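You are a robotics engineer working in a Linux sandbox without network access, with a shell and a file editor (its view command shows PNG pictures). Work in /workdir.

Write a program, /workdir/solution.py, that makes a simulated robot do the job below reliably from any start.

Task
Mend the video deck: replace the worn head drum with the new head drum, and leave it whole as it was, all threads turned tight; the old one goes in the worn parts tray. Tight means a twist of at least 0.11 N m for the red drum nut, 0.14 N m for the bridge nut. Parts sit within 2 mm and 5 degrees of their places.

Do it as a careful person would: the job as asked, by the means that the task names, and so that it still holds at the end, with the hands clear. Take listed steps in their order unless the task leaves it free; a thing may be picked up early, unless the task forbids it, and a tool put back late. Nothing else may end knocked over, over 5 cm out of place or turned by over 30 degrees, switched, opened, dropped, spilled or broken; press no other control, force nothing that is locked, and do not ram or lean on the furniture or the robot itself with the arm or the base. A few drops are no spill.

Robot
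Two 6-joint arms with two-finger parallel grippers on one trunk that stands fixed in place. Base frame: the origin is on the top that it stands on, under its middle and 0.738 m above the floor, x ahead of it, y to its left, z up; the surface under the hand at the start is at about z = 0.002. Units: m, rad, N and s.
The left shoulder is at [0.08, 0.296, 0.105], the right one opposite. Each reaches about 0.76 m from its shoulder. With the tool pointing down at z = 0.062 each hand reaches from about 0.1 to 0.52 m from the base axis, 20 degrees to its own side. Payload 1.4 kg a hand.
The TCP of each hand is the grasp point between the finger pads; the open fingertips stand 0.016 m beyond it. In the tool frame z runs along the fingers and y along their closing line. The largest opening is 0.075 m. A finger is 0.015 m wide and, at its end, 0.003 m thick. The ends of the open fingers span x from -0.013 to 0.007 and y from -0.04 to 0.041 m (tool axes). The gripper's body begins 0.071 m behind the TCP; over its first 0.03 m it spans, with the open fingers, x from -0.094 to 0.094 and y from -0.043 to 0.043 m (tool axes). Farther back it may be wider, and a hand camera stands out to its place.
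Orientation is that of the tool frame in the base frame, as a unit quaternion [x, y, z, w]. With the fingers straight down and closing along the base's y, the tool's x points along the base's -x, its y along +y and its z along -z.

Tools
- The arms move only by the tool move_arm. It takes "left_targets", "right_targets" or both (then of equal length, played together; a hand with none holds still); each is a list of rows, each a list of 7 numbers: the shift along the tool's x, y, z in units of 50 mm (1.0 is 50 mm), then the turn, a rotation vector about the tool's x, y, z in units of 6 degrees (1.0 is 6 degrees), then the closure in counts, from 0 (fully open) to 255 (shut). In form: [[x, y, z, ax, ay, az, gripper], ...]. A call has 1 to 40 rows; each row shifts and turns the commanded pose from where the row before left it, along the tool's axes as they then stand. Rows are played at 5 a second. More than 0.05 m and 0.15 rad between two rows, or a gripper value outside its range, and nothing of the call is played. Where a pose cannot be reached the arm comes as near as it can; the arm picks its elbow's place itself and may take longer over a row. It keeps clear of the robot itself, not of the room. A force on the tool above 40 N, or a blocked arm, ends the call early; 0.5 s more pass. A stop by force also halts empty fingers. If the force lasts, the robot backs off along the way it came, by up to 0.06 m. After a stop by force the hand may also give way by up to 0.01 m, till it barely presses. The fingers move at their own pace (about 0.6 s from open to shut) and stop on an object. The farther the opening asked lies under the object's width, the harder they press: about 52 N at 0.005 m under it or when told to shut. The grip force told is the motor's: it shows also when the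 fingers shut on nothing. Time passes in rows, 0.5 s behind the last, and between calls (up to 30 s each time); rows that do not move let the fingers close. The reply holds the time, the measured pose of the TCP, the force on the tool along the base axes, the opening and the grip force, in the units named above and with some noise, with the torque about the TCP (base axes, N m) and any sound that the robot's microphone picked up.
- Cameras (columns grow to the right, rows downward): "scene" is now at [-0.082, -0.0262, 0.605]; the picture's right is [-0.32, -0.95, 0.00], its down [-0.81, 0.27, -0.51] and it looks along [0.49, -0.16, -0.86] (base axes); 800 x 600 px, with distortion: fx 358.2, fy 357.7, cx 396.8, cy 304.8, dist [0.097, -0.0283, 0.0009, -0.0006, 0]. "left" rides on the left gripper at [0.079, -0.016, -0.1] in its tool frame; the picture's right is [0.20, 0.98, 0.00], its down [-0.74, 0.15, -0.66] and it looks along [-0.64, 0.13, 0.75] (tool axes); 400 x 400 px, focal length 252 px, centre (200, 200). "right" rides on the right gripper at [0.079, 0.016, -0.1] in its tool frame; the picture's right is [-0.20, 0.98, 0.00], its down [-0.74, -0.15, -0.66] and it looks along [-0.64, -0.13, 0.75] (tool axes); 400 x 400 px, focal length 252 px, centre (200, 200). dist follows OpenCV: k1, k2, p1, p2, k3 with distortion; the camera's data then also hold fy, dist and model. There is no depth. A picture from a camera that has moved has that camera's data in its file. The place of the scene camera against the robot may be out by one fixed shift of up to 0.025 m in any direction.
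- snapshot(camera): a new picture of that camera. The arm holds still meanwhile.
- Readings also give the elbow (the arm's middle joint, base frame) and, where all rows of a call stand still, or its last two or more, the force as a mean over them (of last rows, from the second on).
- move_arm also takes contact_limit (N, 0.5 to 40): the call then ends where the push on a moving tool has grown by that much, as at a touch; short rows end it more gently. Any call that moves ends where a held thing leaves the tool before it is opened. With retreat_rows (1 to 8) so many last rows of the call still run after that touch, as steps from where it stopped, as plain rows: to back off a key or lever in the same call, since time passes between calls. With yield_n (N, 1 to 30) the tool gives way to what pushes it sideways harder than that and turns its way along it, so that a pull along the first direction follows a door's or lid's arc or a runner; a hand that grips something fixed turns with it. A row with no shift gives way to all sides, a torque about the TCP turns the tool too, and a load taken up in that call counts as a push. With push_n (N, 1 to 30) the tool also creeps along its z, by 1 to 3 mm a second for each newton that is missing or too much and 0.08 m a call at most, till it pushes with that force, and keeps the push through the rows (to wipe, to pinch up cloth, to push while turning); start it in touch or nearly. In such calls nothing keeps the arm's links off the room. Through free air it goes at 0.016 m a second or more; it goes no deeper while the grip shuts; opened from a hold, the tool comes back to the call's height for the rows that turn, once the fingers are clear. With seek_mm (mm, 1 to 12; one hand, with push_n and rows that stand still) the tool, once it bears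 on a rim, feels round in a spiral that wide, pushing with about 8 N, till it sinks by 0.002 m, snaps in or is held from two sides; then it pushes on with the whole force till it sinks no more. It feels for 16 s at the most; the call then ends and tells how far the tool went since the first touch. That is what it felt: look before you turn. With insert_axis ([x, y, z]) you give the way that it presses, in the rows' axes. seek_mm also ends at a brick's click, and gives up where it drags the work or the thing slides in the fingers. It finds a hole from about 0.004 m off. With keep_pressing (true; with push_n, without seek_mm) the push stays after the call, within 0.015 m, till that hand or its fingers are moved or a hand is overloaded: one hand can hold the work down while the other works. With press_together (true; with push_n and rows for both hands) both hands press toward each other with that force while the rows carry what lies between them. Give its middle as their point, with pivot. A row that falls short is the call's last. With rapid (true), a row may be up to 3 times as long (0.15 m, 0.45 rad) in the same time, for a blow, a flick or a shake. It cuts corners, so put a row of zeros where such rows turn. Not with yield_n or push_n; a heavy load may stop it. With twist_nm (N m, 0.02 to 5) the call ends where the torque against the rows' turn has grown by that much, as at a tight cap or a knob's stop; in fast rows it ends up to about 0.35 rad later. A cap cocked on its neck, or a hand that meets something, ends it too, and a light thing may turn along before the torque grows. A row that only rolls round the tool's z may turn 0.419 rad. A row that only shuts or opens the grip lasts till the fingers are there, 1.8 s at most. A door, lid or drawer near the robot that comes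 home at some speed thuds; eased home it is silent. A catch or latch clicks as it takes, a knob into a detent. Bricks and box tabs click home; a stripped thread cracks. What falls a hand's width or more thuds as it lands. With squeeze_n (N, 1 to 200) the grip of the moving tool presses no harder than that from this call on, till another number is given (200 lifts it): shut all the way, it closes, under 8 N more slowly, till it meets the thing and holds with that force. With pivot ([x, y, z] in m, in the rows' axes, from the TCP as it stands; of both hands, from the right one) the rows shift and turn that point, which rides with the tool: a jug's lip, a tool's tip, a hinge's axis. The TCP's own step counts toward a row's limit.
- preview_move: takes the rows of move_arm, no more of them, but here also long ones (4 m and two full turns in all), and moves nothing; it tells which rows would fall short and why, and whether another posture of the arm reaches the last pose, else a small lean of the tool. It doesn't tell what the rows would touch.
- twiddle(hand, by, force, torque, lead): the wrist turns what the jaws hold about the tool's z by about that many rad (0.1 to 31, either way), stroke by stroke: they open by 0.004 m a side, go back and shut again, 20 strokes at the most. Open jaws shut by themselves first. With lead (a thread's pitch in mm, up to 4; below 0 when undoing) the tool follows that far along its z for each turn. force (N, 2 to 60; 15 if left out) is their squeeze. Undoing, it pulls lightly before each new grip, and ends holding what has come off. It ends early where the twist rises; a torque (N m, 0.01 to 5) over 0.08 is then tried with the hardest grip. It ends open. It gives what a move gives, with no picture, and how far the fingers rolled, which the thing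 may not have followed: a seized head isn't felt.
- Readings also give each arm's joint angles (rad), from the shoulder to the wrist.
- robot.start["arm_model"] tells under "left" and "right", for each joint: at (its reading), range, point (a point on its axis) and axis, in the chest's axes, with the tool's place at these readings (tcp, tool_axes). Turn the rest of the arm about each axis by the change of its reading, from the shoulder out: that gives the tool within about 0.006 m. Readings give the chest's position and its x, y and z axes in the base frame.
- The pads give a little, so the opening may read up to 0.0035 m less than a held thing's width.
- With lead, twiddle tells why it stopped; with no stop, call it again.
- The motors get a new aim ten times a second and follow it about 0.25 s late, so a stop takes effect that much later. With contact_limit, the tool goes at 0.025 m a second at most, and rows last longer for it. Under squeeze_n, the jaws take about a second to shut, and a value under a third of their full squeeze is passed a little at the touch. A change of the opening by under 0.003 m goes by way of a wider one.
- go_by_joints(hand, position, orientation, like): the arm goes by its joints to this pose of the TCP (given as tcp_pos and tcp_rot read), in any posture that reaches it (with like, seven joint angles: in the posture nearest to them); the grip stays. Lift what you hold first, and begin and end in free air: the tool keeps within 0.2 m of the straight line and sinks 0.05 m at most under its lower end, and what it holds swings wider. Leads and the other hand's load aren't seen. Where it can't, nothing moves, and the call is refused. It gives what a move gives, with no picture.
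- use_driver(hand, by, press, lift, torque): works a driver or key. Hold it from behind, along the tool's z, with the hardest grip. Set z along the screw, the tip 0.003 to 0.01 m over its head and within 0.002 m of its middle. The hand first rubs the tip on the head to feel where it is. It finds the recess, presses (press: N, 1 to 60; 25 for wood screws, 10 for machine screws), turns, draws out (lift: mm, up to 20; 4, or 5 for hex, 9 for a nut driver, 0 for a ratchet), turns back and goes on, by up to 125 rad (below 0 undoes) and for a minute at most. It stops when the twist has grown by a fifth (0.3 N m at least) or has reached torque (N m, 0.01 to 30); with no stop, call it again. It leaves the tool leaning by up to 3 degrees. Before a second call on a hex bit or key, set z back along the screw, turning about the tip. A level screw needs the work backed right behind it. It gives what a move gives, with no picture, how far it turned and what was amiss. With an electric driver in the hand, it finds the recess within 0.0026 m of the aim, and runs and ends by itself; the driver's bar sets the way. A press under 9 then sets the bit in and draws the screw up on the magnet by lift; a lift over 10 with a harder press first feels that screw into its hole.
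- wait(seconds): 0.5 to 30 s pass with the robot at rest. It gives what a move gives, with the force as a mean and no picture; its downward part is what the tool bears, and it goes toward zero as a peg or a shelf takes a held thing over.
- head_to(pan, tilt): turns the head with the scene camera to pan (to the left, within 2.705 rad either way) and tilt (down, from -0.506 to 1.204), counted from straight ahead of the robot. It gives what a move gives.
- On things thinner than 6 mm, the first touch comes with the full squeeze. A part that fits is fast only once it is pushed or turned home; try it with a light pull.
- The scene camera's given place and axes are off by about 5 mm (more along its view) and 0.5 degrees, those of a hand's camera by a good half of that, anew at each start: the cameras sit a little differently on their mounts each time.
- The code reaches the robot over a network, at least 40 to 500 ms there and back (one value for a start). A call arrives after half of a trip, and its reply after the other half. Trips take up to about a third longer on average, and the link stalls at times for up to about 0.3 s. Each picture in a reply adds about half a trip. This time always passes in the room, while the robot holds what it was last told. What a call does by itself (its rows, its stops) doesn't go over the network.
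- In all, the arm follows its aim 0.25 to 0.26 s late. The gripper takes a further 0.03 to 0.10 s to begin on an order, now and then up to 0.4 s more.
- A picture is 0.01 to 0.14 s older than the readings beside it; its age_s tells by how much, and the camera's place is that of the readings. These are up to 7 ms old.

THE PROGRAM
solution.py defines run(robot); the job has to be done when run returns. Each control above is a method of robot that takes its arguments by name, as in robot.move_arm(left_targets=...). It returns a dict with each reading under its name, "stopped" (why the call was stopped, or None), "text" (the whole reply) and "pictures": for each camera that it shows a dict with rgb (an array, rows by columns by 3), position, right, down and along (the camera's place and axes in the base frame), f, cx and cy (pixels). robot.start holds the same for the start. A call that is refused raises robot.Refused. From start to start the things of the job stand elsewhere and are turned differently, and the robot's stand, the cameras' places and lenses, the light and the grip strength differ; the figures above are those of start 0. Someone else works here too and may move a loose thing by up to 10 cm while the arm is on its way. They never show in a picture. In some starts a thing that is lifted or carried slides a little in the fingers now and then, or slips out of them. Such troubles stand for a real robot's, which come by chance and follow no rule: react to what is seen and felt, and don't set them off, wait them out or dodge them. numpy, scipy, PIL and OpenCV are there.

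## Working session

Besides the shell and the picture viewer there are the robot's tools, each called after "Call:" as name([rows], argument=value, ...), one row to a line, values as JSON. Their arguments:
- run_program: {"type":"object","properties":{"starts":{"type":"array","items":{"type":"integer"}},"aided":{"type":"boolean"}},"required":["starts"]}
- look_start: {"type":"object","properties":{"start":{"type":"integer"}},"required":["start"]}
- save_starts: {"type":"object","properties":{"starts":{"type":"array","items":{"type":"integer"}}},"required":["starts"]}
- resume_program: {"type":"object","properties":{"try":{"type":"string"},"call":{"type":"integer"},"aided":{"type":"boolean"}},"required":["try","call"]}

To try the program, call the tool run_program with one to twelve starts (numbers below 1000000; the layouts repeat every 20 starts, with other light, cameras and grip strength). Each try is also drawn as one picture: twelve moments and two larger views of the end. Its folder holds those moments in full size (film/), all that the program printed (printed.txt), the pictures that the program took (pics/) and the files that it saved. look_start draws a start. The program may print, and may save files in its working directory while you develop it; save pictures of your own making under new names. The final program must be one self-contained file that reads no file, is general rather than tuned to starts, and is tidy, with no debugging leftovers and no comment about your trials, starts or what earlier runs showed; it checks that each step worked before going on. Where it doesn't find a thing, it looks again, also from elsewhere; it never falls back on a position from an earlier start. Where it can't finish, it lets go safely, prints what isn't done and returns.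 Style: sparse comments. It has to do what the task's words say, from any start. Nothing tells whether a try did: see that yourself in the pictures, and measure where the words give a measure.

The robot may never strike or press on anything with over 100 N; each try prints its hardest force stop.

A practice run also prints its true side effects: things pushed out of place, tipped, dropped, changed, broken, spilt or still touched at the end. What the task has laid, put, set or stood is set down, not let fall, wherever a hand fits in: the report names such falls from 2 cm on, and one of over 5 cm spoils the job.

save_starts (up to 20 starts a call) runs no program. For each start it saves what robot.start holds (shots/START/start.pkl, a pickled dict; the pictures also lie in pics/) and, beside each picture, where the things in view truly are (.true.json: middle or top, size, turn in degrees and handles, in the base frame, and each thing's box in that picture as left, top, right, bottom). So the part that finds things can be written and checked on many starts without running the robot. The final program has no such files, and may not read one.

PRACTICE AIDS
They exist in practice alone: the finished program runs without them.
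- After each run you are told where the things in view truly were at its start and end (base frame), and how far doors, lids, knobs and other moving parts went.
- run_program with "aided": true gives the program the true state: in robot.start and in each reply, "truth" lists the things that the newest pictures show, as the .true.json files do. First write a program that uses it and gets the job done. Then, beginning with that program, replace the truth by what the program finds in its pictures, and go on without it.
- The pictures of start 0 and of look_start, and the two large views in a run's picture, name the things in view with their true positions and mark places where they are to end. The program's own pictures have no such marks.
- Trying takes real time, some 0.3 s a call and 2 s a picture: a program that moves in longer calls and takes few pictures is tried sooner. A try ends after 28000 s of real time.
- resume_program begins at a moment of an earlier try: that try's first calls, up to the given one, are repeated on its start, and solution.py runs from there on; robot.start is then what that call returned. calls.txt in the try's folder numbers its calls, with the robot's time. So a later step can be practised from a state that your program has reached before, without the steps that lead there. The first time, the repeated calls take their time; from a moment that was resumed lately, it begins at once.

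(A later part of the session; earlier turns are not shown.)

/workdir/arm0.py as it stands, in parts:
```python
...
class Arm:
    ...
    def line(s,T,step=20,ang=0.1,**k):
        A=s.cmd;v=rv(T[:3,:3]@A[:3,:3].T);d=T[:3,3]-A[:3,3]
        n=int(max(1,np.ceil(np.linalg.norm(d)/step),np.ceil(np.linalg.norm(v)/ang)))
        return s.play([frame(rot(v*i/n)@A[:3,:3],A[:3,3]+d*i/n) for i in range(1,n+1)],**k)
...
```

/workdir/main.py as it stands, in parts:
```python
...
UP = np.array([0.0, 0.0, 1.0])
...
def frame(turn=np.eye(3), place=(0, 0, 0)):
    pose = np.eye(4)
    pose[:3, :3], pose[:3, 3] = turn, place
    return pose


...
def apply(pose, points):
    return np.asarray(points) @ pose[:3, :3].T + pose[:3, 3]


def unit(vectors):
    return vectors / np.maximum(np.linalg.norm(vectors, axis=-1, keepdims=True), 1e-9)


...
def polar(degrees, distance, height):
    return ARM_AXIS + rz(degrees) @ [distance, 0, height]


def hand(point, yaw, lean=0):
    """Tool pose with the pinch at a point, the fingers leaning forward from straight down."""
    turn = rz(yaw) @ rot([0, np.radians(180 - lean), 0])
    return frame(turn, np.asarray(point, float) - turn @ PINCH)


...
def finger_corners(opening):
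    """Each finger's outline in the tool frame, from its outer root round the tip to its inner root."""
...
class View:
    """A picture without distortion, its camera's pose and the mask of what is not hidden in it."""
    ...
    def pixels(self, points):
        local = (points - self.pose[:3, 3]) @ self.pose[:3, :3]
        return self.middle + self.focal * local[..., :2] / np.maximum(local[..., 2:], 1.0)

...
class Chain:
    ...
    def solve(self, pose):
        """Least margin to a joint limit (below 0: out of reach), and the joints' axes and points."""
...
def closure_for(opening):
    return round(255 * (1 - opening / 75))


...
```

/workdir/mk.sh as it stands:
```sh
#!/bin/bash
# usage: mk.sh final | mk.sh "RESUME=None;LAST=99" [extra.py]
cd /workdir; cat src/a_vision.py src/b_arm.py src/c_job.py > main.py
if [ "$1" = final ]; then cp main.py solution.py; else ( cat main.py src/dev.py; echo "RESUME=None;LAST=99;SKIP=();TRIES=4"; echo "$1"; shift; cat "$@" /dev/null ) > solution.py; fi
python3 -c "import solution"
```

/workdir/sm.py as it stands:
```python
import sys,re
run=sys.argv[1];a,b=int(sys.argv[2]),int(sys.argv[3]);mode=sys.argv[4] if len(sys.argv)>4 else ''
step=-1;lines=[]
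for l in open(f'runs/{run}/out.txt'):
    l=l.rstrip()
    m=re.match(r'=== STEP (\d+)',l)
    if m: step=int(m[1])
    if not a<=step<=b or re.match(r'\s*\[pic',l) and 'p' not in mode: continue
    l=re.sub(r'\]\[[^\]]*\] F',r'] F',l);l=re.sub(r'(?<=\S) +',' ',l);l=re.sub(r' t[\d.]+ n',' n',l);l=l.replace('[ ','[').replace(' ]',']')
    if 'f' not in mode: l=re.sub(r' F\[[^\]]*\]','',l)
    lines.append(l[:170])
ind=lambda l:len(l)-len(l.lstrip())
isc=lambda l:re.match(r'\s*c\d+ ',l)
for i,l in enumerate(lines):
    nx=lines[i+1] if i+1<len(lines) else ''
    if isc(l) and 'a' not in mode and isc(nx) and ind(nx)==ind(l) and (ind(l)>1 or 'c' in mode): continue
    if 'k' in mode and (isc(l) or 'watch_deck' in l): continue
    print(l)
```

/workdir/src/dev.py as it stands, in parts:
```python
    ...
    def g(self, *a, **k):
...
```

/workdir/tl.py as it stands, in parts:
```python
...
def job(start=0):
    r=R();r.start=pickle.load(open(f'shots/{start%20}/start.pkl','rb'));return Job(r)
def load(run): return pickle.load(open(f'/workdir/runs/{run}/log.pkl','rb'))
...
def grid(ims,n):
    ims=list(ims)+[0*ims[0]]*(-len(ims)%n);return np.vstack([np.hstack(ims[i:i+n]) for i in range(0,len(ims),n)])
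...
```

View /workdir/v/a.png

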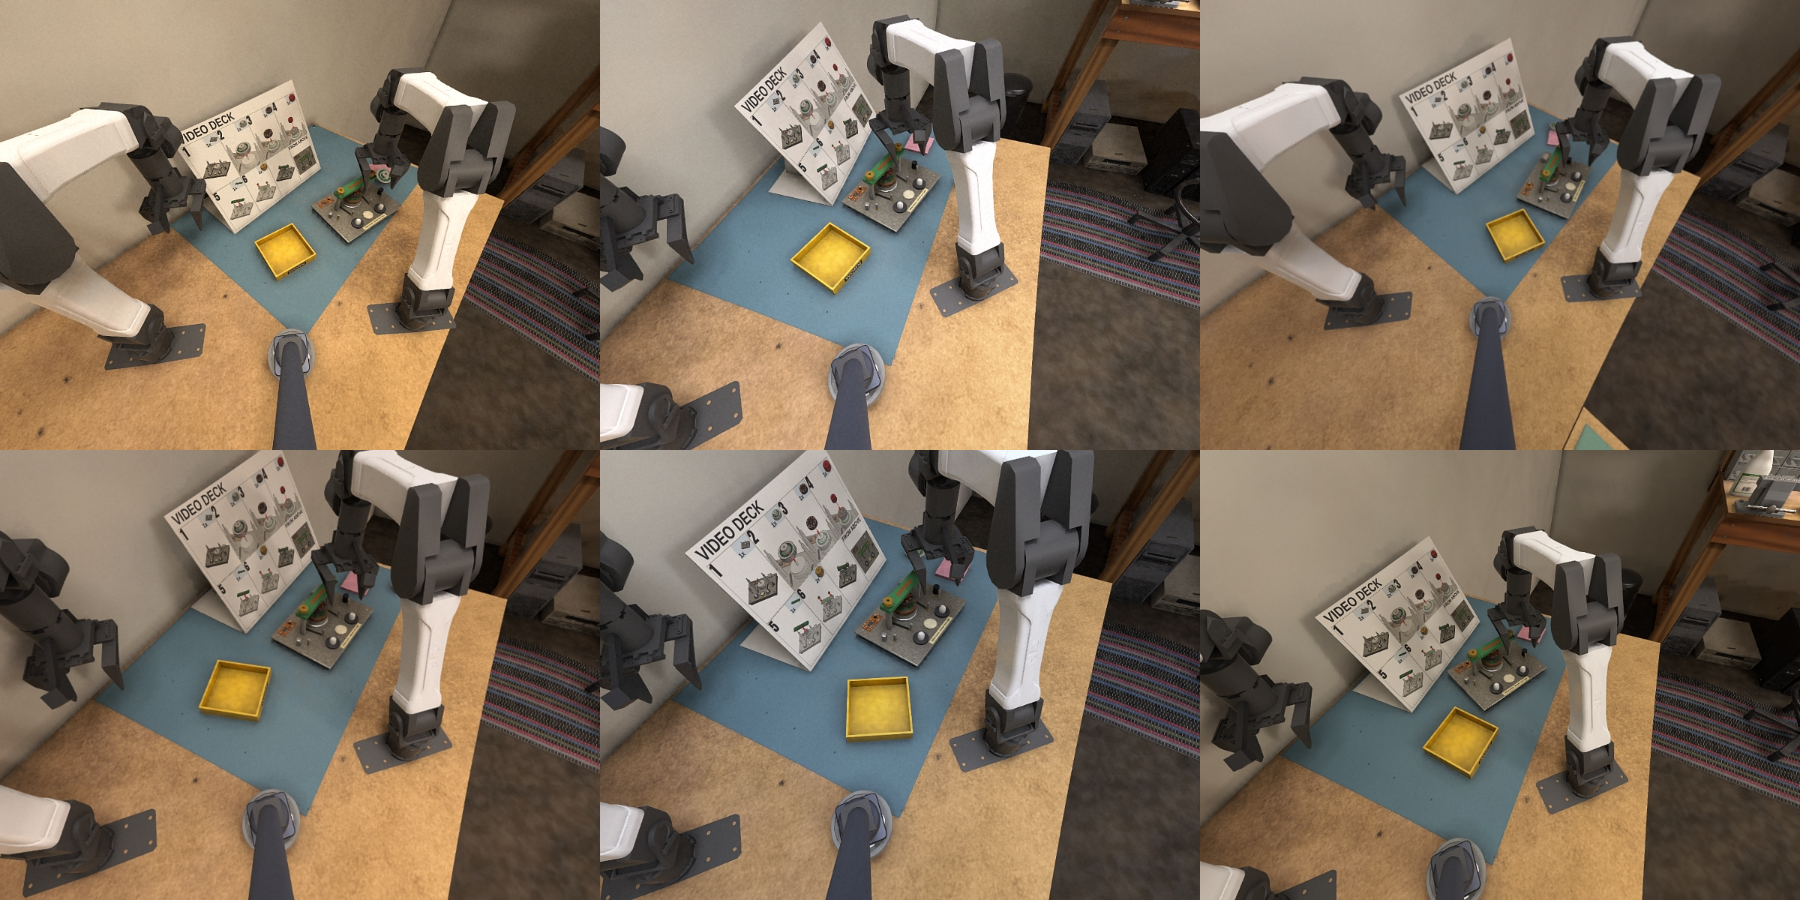

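```bash
cd /workdir && export OMP_NUM_THREADS=1 && python3 sm.py 023_start44 23 23 p | cut -c1-150 | grep -v "correct miss\|survey\|tumbled" | grep -A75 "HUNT" | cut -c1-150 | head -100
```

```text
  HUNT drum nut True pics 101-108 [460.1 -296.9 30.2] t178 seated False TRUE [457. -301. 33.] t180
 pick drum nut
  choose_grasp 132 [451.5 -299.1 38.5] [-179.8 49.5 -165.7]
  c436 n21 deck[61.4 -0.3 68.4] h13.7 l49.6 lag[0.7 -1. 2.2] Mz0.01 w38.9
  [pic 109 call 437]
  sight drum nut False [0.78, 0.65, 0.48, 0.85, 0.78, 0.66, 0.6, 0.81, 0.44] guess [459.8 -297. 39.7] ->
  c438 n6 deck[62. 1.2 38.1] h13.6 l50.0 lag[2.2 -0.5 4.] Mz0.0 w38.9
  c439 n1 deck[62.1 2.4 37.7] h14.2 l50.8 lag[5.1 -0.3 6.8] Mz0.0 w38.9
  c440 n2 deck[62.6 3.3 38.1] h14.4 l51.6 lag[9. -0. 10.2] Mz-0.04 w38.9
  c441 n2 deck[62.4 2.7 37.9] h14.4 l52.3 lag[12.1 -0. 13.3] Mz0.02 w38.9
  c442 n1 deck[61.4 1.6 37.9] h14.2 l52.7 lag[12. 0.2 13.3] Mz0.0 w38.9
  c443 n1 deck[61.3 1.5 37.8] h14.2 l52.7 lag[12. 0.4 13.3] Mz-0.02 w38.9
  [pic 110 call 444]
  sight drum nut False [0.44] guess [459.8 -297. 39.7] ->
  c445 n1 deck[61.3 1.5 37.8] h14.2 l52.7 lag[12. 0.4 13.3] Mz-0.02 w38.9
  c446 n1 deck[61.3 1.5 37.8] h14.2 l52.7 lag[12. 0.6 13.3] Mz0.02 w38.9
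  c447 n1 deck[61.3 1.5 37.8] h14.2 l52.7 lag[11.9 0.7 13.3] Mz0.01 w38.9
  c448 n1 deck[61.3 1.1 37.9] h14.2 l52.7 lag[11.7 0.6 13.2] Mz-0.02 w38.9
  c449 n1 deck[61.3 1.1 37.9] h14.2 l52.7 lag[11.6 0.6 13.3] Mz-0.03 w38.9
  c450 n1 deck[61.3 1.1 37.9] h14.2 l52.7 lag[11.6 0.5 13.3] Mz-0.01 w38.9
  [pic 111 call 451]
  sight drum nut False [0.44] guess [459.8 -297. 39.7] ->
  c452 n1 deck[61.3 1.1 37.9] h14.2 l52.7 lag[11.6 0.5 13.3] Mz0.01 w38.9
  c453 n1 deck[61.3 1.1 37.9] h14.2 l52.7 lag[11.6 0.4 13.3] Mz-0.02 w38.9
  c454 n1 deck[61.3 1.1 37.9] h14.2 l52.7 lag[11.7 0.3 13.3] Mz-0.01 w38.9
  c455 n1 deck[61.6 1.1 37.7] h14.2 l52.7 lag[11.8 0.1 13.2] Mz-0.02 w38.9
  c456 n1 deck[61.3 1.2 37.8] h14.2 l52.7 lag[11.7 0.1 13.3] Mz-0.01 w38.9
  c457 n1 deck[61.3 1.2 37.8] h14.2 l52.7 lag[11.7 0.1 13.3] Mz0.0 w38.9
  [pic 112 call 458]
  sight drum nut False [0.45] guess [459.8 -297. 39.7] ->
  c459 n1 deck[60.7 1.6 37.9] h14.5 l52.6 lag[11.7 0.8 13.4] Mz0.03 w22.4
   [pic 113 call 460]
  carry drum nut [0.37] [-2.6 0. 6.7] [-47.3 22.2 -70.]
  c461 n5 deck[53.3 -9.1 60.4] h14.4 l49.0 lag[-1.3 -0.2 -3.9] Mz-0.03 w22.4
  [pic 114 call 462]
  check_grip None [0.67, 0.41, 0.25, 0.14] [-4.6 -0.6 6.5] [-48. 22.5 -70.3]
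 park drum nut
  choose_spot [364.6 -612.2 13.] [90. -29.5 -52.5]
  c463 n28 deck[240.7 -278.7 28.7] h37.4 l38.2 lag[-4.2 0.7 1.4] Mz-0.07 w22.4
  [pic 115 call 464]
  check_grip None [0.8, 0.69, 0.65, 0.46] [-4.3 -0.6 5.7] [-47.3 22.2 -70.]
  set_down drum nut
   c474 n4 deck[241.5 -277.3 36.8] h37.4 l38.1 lag[-2.5 1. -4.6] Mz0.02 w39.6
 c475 n1 deck[241.8 -277.7 38.3] h37.2 l38.0 lag[-2.7 0.5 -3.1] Mz0.0 w74.6
 locate drum nut
  hunt drum nut
   c476 n1 deck[241.8 -277.7 38.4] h37.2 l38.0 lag[-2.7 0.5 -3.] Mz0.01 w74.6
    c477 n37 deck[224. -210.4 162.1] h-126.1 l9.6 lag[-2.8 -1. -2.2] Mz0.02 w74.6
    [pic 116 call 478]
    c479 n18 deck[153. -284. 163.4] h-46.6 l5.8 lag[-1.1 -0.4 -0.9] Mz-0.02 w74.6
    [pic 117 call 480]
    c481 n7 deck[254. -276.8 165.7] h-46.5 l17.8 lag[-4.8 1.2 1.4] Mz-0.01 w74.6
    [pic 118 call 482]
    c483 n18 deck[234.3 -345.9 162.4] h32.9 l9.8 lag[-2.4 1.4 -1.9] Mz0.01 w74.6
    [pic 119 call 484]
    c485 n35 deck[238.2 -264.9 74.2] h-127.7 l0.5 lag[-3.7 -1.2 3.8] Mz0.01 w74.6
    [pic 120 call 486]
    c487 n21 deck[198.9 -291.4 74.7] h-48.3 l0.6 lag[-3.3 -0.6 4.2] Mz0.03 w74.6
    [pic 121 call 488]
    c489 n9 deck[258.4 -287.4 74.2] h-48.1 l4.6 lag[-3.4 -0. 3.7] Mz0.05 w74.6
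    [pic 122 call 490]
    c491 n21 deck[240.6 -313.2 74.6] h31.9 l0.4 lag[-3.4 -0. 4.1] Mz0.0 w74.6
    [pic 123 call 492]
  HUNT drum nut True pics 116-123 [355.9 -619.1 13.9] t91 seated False TRUE [353. -618. 12.] t90
 pick drum nut
  choose_grasp 36 [351.3 -622.6 21.5] [178.6 -55.5 39.4]
  c495 n43 deck[244. -288. 49.9] h-142.3 l55.3 lag[-3.3 -2. 4.6] Mz0.06 w39.6
  [pic 124 call 496]
  sight drum nut True [0.49, 0.4, 0.3, 0.38, 0.5, 0.42, 0.29, 0.38, 0.85] guess [363.4 -613.2 14.1] -> [360.6 -612.4 13.7] [-91.5 30. 127.2]
  c497 n6 deck[247.4 -291.2 46.5] h-144.6 l57.0 lag[-0.7 -7.5 33.4] Mz0.4 w39.3
  c498 n3 deck[244.8 -290.6 46.3] h-143.7 l57.1 lag[-2.7 -11.7 43.1] Mz0.25 w39.3
  c499 n1 deck[243.3 -288.8 45.5] h-142.5 l56.7 lag[-4. -12.8 42.2] Mz0.19 w39.3
  c500 n1 deck[243.1 -288.5 45.7] h-142.3 l56.7 lag[-5.4 -12.4 42.3] Mz0.21 w39.3
  c501 n1 deck[243.1 -288.3 44.8] h-141.8 l56.7 lag[-6.6 -12.3 41.6] Mz0.18 w39.6
  c502 n1 deck[243.2 -288.2 44.6] h-141.8 l56.6 lag[-7.6 -12.3 41.4] Mz0.2 w39.6
  [pic 125 call 503]
  sight drum nut True [0.76] guess [360.6 -612.4 13.7] -> [360.6 -612.8 13.1] [-91.2 30. 127.2]
  c504 n1 deck[243.6 -288.2 44.4] h-142.2 l56.5 lag[-7.3 -12.3 41.7] Mz0.27 w39.6
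  c505 n1 deck[243.6 -288.2 44.4] h-142.1 l56.3 lag[-8.1 -12.3 41.8] Mz0.31 w39.6
  c506 n1 deck[243.6 -288.3 44.3] h-142.2 l56.4 lag[-9. -12.3 41.6] Mz0.29 w39.6
  c507 n1 deck[243.7 -288.1 44.1] h-142.1 l56.3 lag[-9.7 -12.3 41.5] Mz0.23 w39.6
  c508 n1 deck[243.6 -288. 44.] h-142.0 l56.2 lag[-10.3 -12.3 41.4] Mz0.22 w39.6
  c509 n1 deck[243.6 -288. 44.] h-142.0 l56.2 lag[-10.6 -12.2 41.4] Mz0.24 w39.6
  [pic 126 call 510]
  sight drum nut True [0.81] guess [360.6 -612.8 13.1] -> [360.7 -612.6 12.4] [-91. 30. 127.3]
  c511 n1 deck[243.7 -288. 43.9] h-142.1 l56.3 lag[-10.6 -12.4 42.] Mz0.19 w39.6
  c512 n1 deck[243.7 -288. 43.9] h-142.0 l56.2 lag[-10.6 -12.4 42.] Mz0.17 w39.6
  c513 n1 deck[244. -288. 43.8] h-142.3 l56.2 lag[-10.4 -12.7 41.9] Mz0.1 w39.6
  c514 n1 deck[243.9 -287.9 43.8] h-142.3 l56.2 lag[-10.4 -12.6 41.9] Mz0.09 w39.6
  c515 n1 deck[244.2 -287.6 44.] h-142.3 l56.2 lag[-10. -12.6 42.1] Mz0.08 w39.6
  c516 n1 deck[244.2 -287.6 44.] h-142.3 l56.2 lag[-10. -12.6 42.1] Mz0.09 w39.6
  [pic 127 call 517]
  sight drum nut True [0.83] guess [360.7 -612.6 12.4] -> [361. -612.8 12.] [-90.9 30. 127.3]
  c518 n1 deck[243. -285.1 43.9] h-142.1 l56.2 lag[-8.8 -10.1 42.] Mz-0.27 w0.7
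  !! MISHAP the fingers missed the drum nut call 518
recover
 c520 n1 deck[246.7 -284.8 44.2] h-141.7 l56.0 lag[-6.2 -12.9 42.3] Mz0.17 w14.5
 c521 n4 deck[243.1 -278.3 45.5] h-140.4 l55.3 lag[-3.4 -6. 8.6] Mz0.03 w14.5
 c522 n7 deck[240.4 -287.9 143.1] h-142.9 l56.4 lag[-2.7 0.2 -3.5] Mz-0.03 w14.5
set_aside drum nut
```

```bash
cd /workdir && cat > e16.py <<'EOF'
def run(robot):
    out=[]
    robot.head_to(pan=-0.25, tilt=0.6)
    cam=np.array(robot.snapshot(camera='scene')['pictures']['scene']['position'])*1000
    robot.move_arm(right_targets=[[0,0,-1,0,0,0,closure_for(37)]]*3)
    for p in (170,-20,440),(220,-20,400):
        p=np.array(p,float);v=unit(p-60*np.array([0,1,0])-cam);z=unit(np.cross(UP,v));w=np.cross(v,z)
        for a in 0,90,180,270,45,135:
            x=np.cos(np.radians(a))*w+np.sin(np.radians(a))*v
            R=np.c_[x,np.cross(z,x),z]
            try: r=robot.go_by_joints(hand='right',position=(p/1000).tolist(),orientation=Rotation.from_matrix(R).as_quat().tolist())
            except robot.Refused as e: print(a,e);continue
            r=robot.snapshot(camera='scene');s=robot.snapshot(camera='right')
            out.append((a,r['pictures']['scene'],r['right_tcp_pos'],r['right_tcp_rot'],r['right_opening']));print(a,r['right_tcp_pos'])
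        if len(out)>3: break
    pickle.dump(out,open('hand.pkl','wb'))
EOF
./mk.sh "TRIES=3" e16.py
```

```text
(no output)
```

Call:
run_program(starts=[0])

```text
start 0: the program crashed; ended at 5 s after 7 calls; force stops 0; side effects: none; picture: runs/024_start0/film.png
truly, at the start (base frame, m): video deck middle [0.354, -0.177, 0.056], turned -50.0 degrees; new head drum middle [0.522, -0.371, 0.023], turned -13.0 degrees; drum rotor middle [0.373, -0.161, 0.071], turned -50.0 degrees; earth bridge middle [0.373, -0.161, 0.097], turned -50.0 degrees; bridge nut middle [0.332, -0.112, 0.11], turned -50.0 degrees; bridge nut middle [0.414, -0.21, 0.11], turned -50.0 degrees; worn head drum middle [0.373, -0.161, 0.055], turned -50.0 degrees; worn parts tray top [0.128, -0.083, 0.006], turned -28.0 degrees; drum pad middle [0.495, -0.363, 0.007], turned -27.0 degrees; video deck leaflet middle [0.607, -0.055, 0.135], turned -43.0 degrees; worn parts tray middle [0.128, -0.083, 0.017], turned -28.0 degrees
truly, at the end (base frame, m): video deck middle [0.354, -0.177, 0.056], turned -50.0 degrees; earth bridge middle [0.373, -0.161, 0.097], turned -50.0 degrees; worn head drum middle [0.373, -0.161, 0.055], turned -50.0 degrees; worn parts tray middle [0.128, -0.083, 0.017], turned -28.0 degrees; video deck leaflet middle [0.607, -0.055, 0.135], turned -43.0 degrees
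0 it found no way there; nothing moved
Traceback (most recent call last):
  File "solution.py", line 1691, in run
    out.append((a,r['pictures']['scene'],r['right_tcp_pos'],r['right_tcp_rot'],r['right_opening']));print(a,r['right_tcp_pos'])
                                         ~^^^^^^^^^^^^^^^^^
KeyError: 'right_tcp_pos'
```

```bash
cd /workdir && sed -i "s/r=robot.snapshot(camera='scene');s=robot.snapshot(camera='right')/s=robot.snapshot(camera='scene')/; s/out.append((a,r\['pictures'\]/out.append((a,s['pictures']/" e16.py && ./mk.sh "TRIES=3" e16.py
```

```text
(no output)
```

Call:
run_program(starts=[0], aided=true)

```text
start 0: the program ran to its end; ended at 11 s after 13 calls; force stops 0; side effects: none; picture: runs/025_start0/film.png
truly, at the start (base frame, m): video deck middle [0.354, -0.177, 0.056], turned -50.0 degrees; new head drum middle [0.522, -0.371, 0.023], turned -13.0 degrees; drum rotor middle [0.373, -0.161, 0.071], turned -50.0 degrees; earth bridge middle [0.373, -0.161, 0.097], turned -50.0 degrees; bridge nut middle [0.332, -0.112, 0.11], turned -50.0 degrees; bridge nut middle [0.414, -0.21, 0.11], turned -50.0 degrees; worn head drum middle [0.373, -0.161, 0.055], turned -50.0 degrees; worn parts tray top [0.128, -0.083, 0.006], turned -28.0 degrees; drum pad middle [0.495, -0.363, 0.007], turned -27.0 degrees; video deck leaflet middle [0.607, -0.055, 0.135], turned -43.0 degrees; worn parts tray middle [0.128, -0.083, 0.017], turned -28.0 degrees
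truly, at the end (base frame, m): video deck middle [0.354, -0.177, 0.056], turned -50.0 degrees; new head drum middle [0.522, -0.371, 0.023], turned -13.0 degrees; drum rotor middle [0.373, -0.161, 0.071], turned -50.0 degrees; earth bridge middle [0.373, -0.161, 0.097], turned -50.0 degrees; bridge nut middle [0.332, -0.112, 0.11], turned -50.0 degrees; bridge nut middle [0.414, -0.21, 0.11], turned -50.0 degrees; worn head drum middle [0.373, -0.161, 0.055], turned -50.0 degrees; worn parts tray middle [0.128, -0.083, 0.017], turned -28.0 degrees; video deck leaflet middle [0.607, -0.055, 0.135], turned -43.0 degrees
0 it found no way there; nothing moved
90 [0.1706, -0.0201, 0.4411]
180 [0.1693, -0.0202, 0.4383]
270 it found no way there; nothing moved
45 [0.1702, -0.0196, 0.4406]
135 [0.1693, -0.0194, 0.4387]
```

```bash
cd /workdir && cat > g2.py <<'EOF'
from tl import *
ims=[]
for a,pic,p,q,w in pickle.load(open('runs/025_start0/hand.pkl','rb')):
    v=View(pic);T=frame(Rotation.from_quat(q).as_matrix(),np.array(p)*1000)
    c=v.pixels(apply(T,[0,0,-50.]));k=2.5
    M=np.array([[k,0,450-k*c[0]],[0,k,400-k*c[1]]])
    im=cv2.warpAffine((255*(v.image[...,::-1]/255)**0.6).astype(np.uint8),M,(900,800),flags=cv2.INTER_CUBIC)
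    P=lambda x:tuple(np.rint(M@[*v.pixels(apply(T,np.array(x,float))),1]).astype(int).tolist())
    for cs in finger_corners(w*1000):
        for a_,b_ in zip(cs,cs[1:]): cv2.line(im,P(a_),P(b_),(255,0,255),1)
    for u in range(-100,101,20):
        for z in range(-140,21,20):
            cv2.circle(im,P([u,0,z] if a==180 else [0,u,z]),2,(0,255,255) if u and z else (0,0,255),-1) if a in(90,180) else 0
    ims.append(im)
cv2.imwrite('v/a.png',grid(ims,2))
EOF
python3 g2.py
```

```text
(no output)
```

View /workdir/v/a.png

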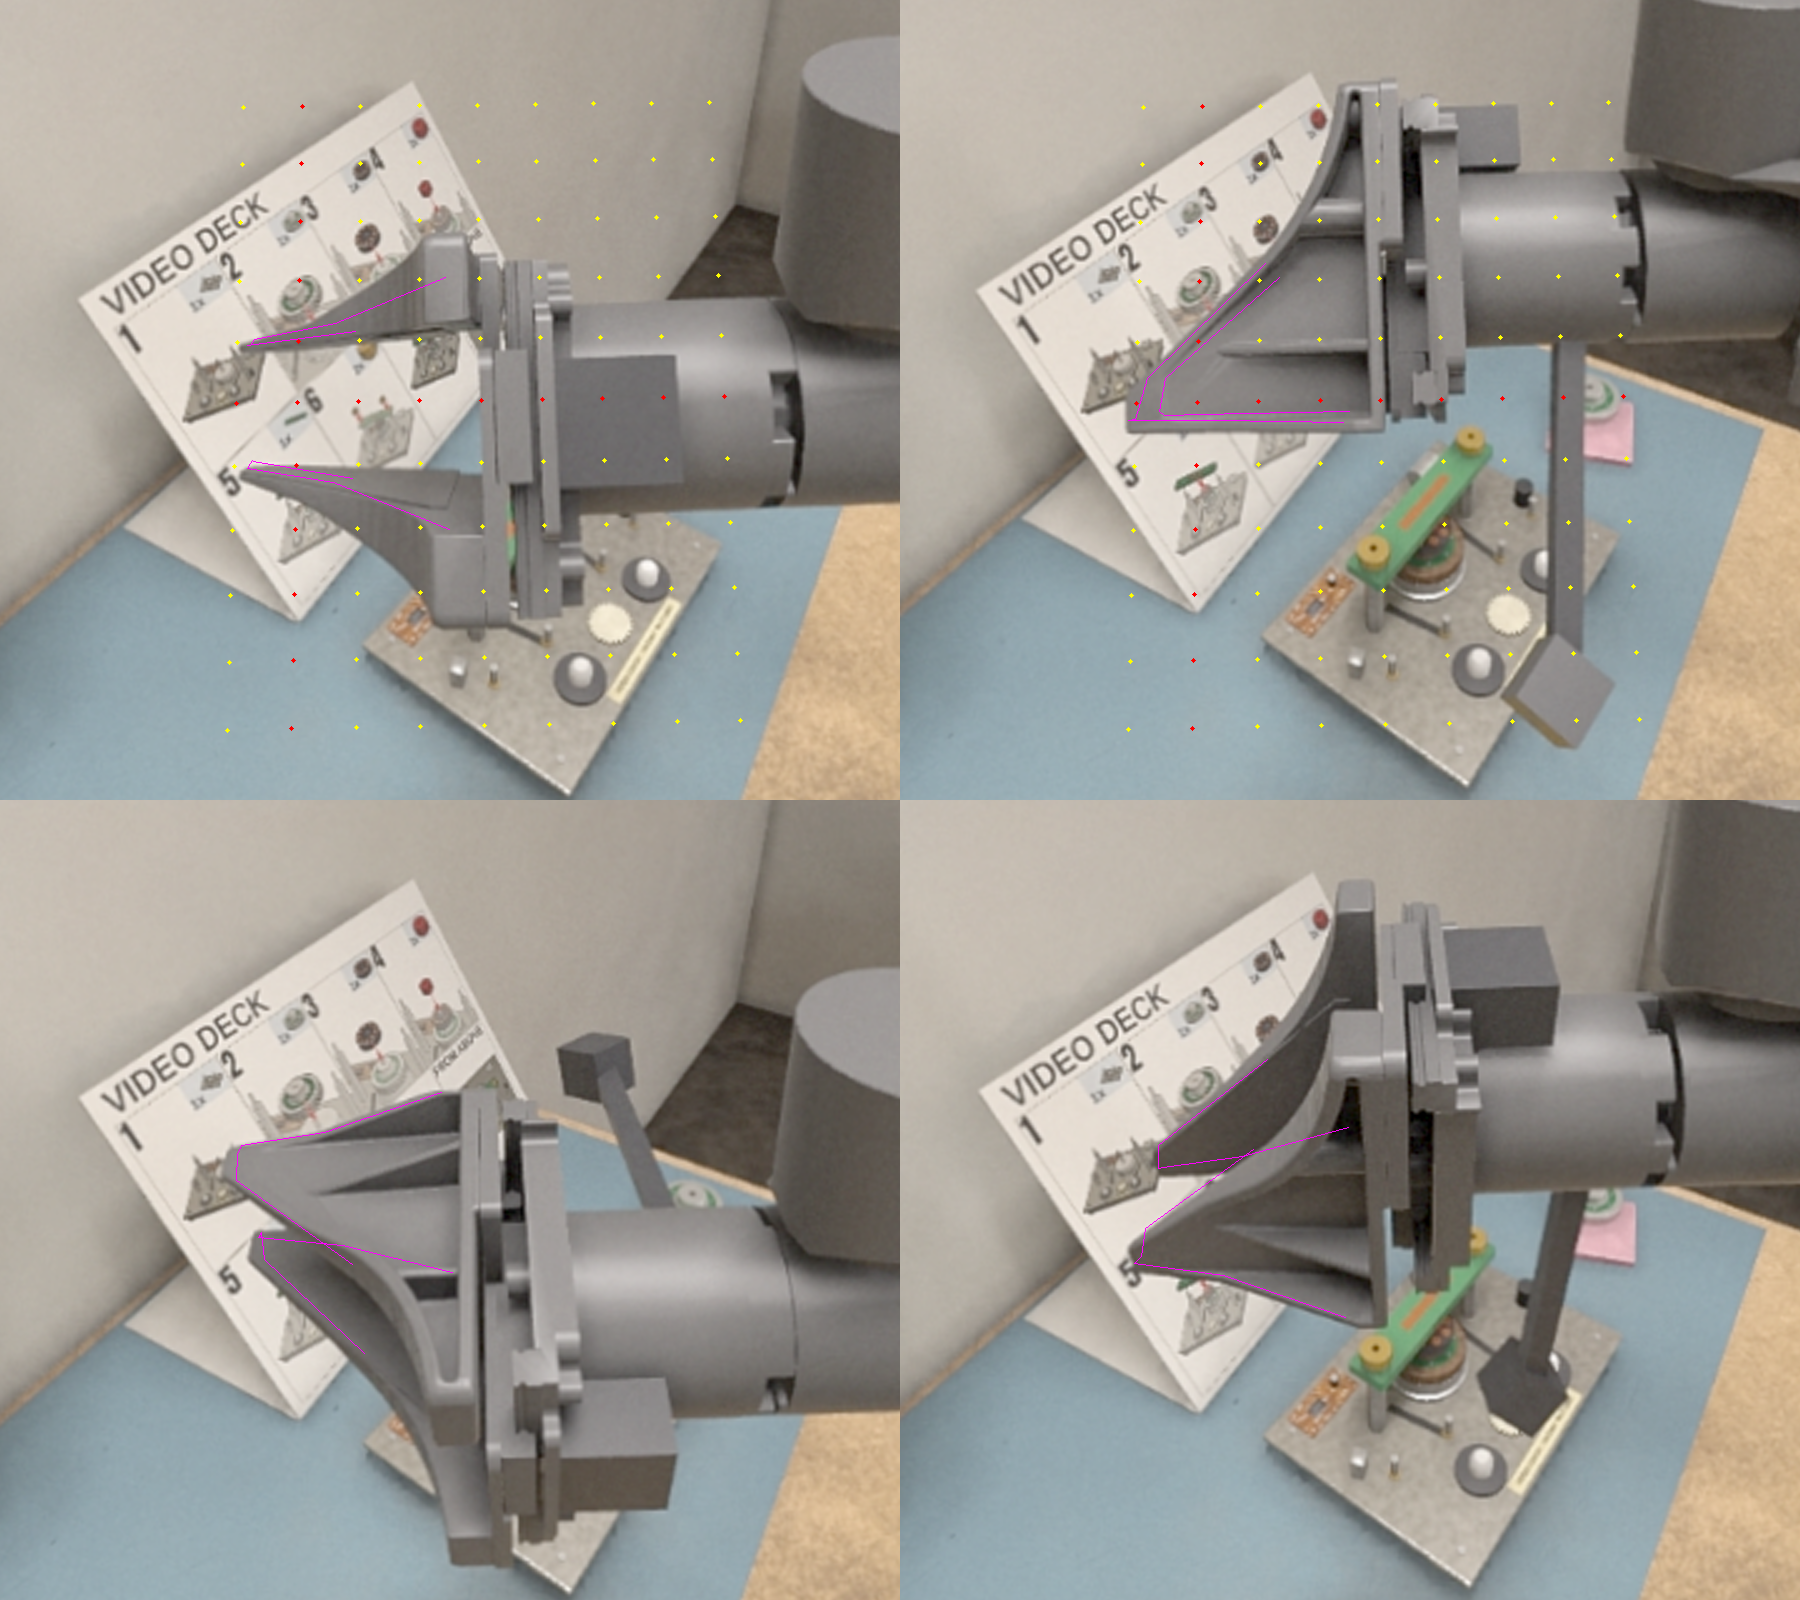

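```bash
cd /workdir && cat > g3.py <<'EOF'
from tl import *
j=job(0);g=j.arm.gauge
print(g.chain.low,g.chain.high)
for r in 200,250,300,350,400,450,500:
    row=[]
    for turn in range(-120,121,15):
        ok=[l for l in range(-60,61,4) if g.chain.solve(hand(polar(-30,r,14),-30+turn,l))[0]>0.1]
        row.append(f'{turn}:{ok[0]},{ok[-1]}' if ok else f'{turn}:-')
    print(r,' '.join(row[4:]))
EOF
python3 g3.py
```

```text
[-2.58 -1.54  0.03 -1.54  0.03 -2.06] [3.02 2.06 3.05 1.54 3.11 2.06]
200 -60:-52,60 -45:-44,60 -30:-40,56 -15:-36,48 0:-36,44 15:-36,48 30:-40,56 45:-44,60 60:-52,60 75:-60,48 90:-60,32 105:-60,20 120:-60,0
250 -60:-44,60 -45:-36,60 -30:-32,60 -15:-28,52 0:-28,52 15:-28,52 30:-32,60 45:-36,60 60:-44,60 75:-56,52 90:-60,36 105:-60,20 120:-60,0
300 -60:-36,60 -45:-28,60 -30:-24,60 -15:-24,60 0:-20,56 15:-24,60 30:-24,60 45:-28,60 60:-36,60 75:-52,60 90:-60,40 105:-60,20 120:-60,-4
350 -60:-28,60 -45:-20,60 -30:-16,60 -15:-16,60 0:-16,60 15:-16,60 30:-16,60 45:-20,60 60:-28,60 75:-44,60 90:-60,44 105:-60,24 120:-60,-4
400 -60:-20,60 -45:-12,60 -30:-8,60 -15:-8,60 0:-8,60 15:-8,60 30:-8,60 45:-12,60 60:-20,60 75:-32,60 90:-56,48 105:-60,24 120:-60,-8
450 -60:-8,60 -45:-4,60 -30:0,60 -15:0,60 0:0,60 15:0,60 30:0,60 45:-4,60 60:-8,60 75:-16,60 90:-44,44 105:-60,24 120:-60,-12
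500 -60:12,60 -45:12,60 -30:12,60 -15:12,60 0:12,60 15:12,60 30:12,60 45:12,60 60:12,60 75:12,60 90:- 105:-60,4 120:-60,-12
```

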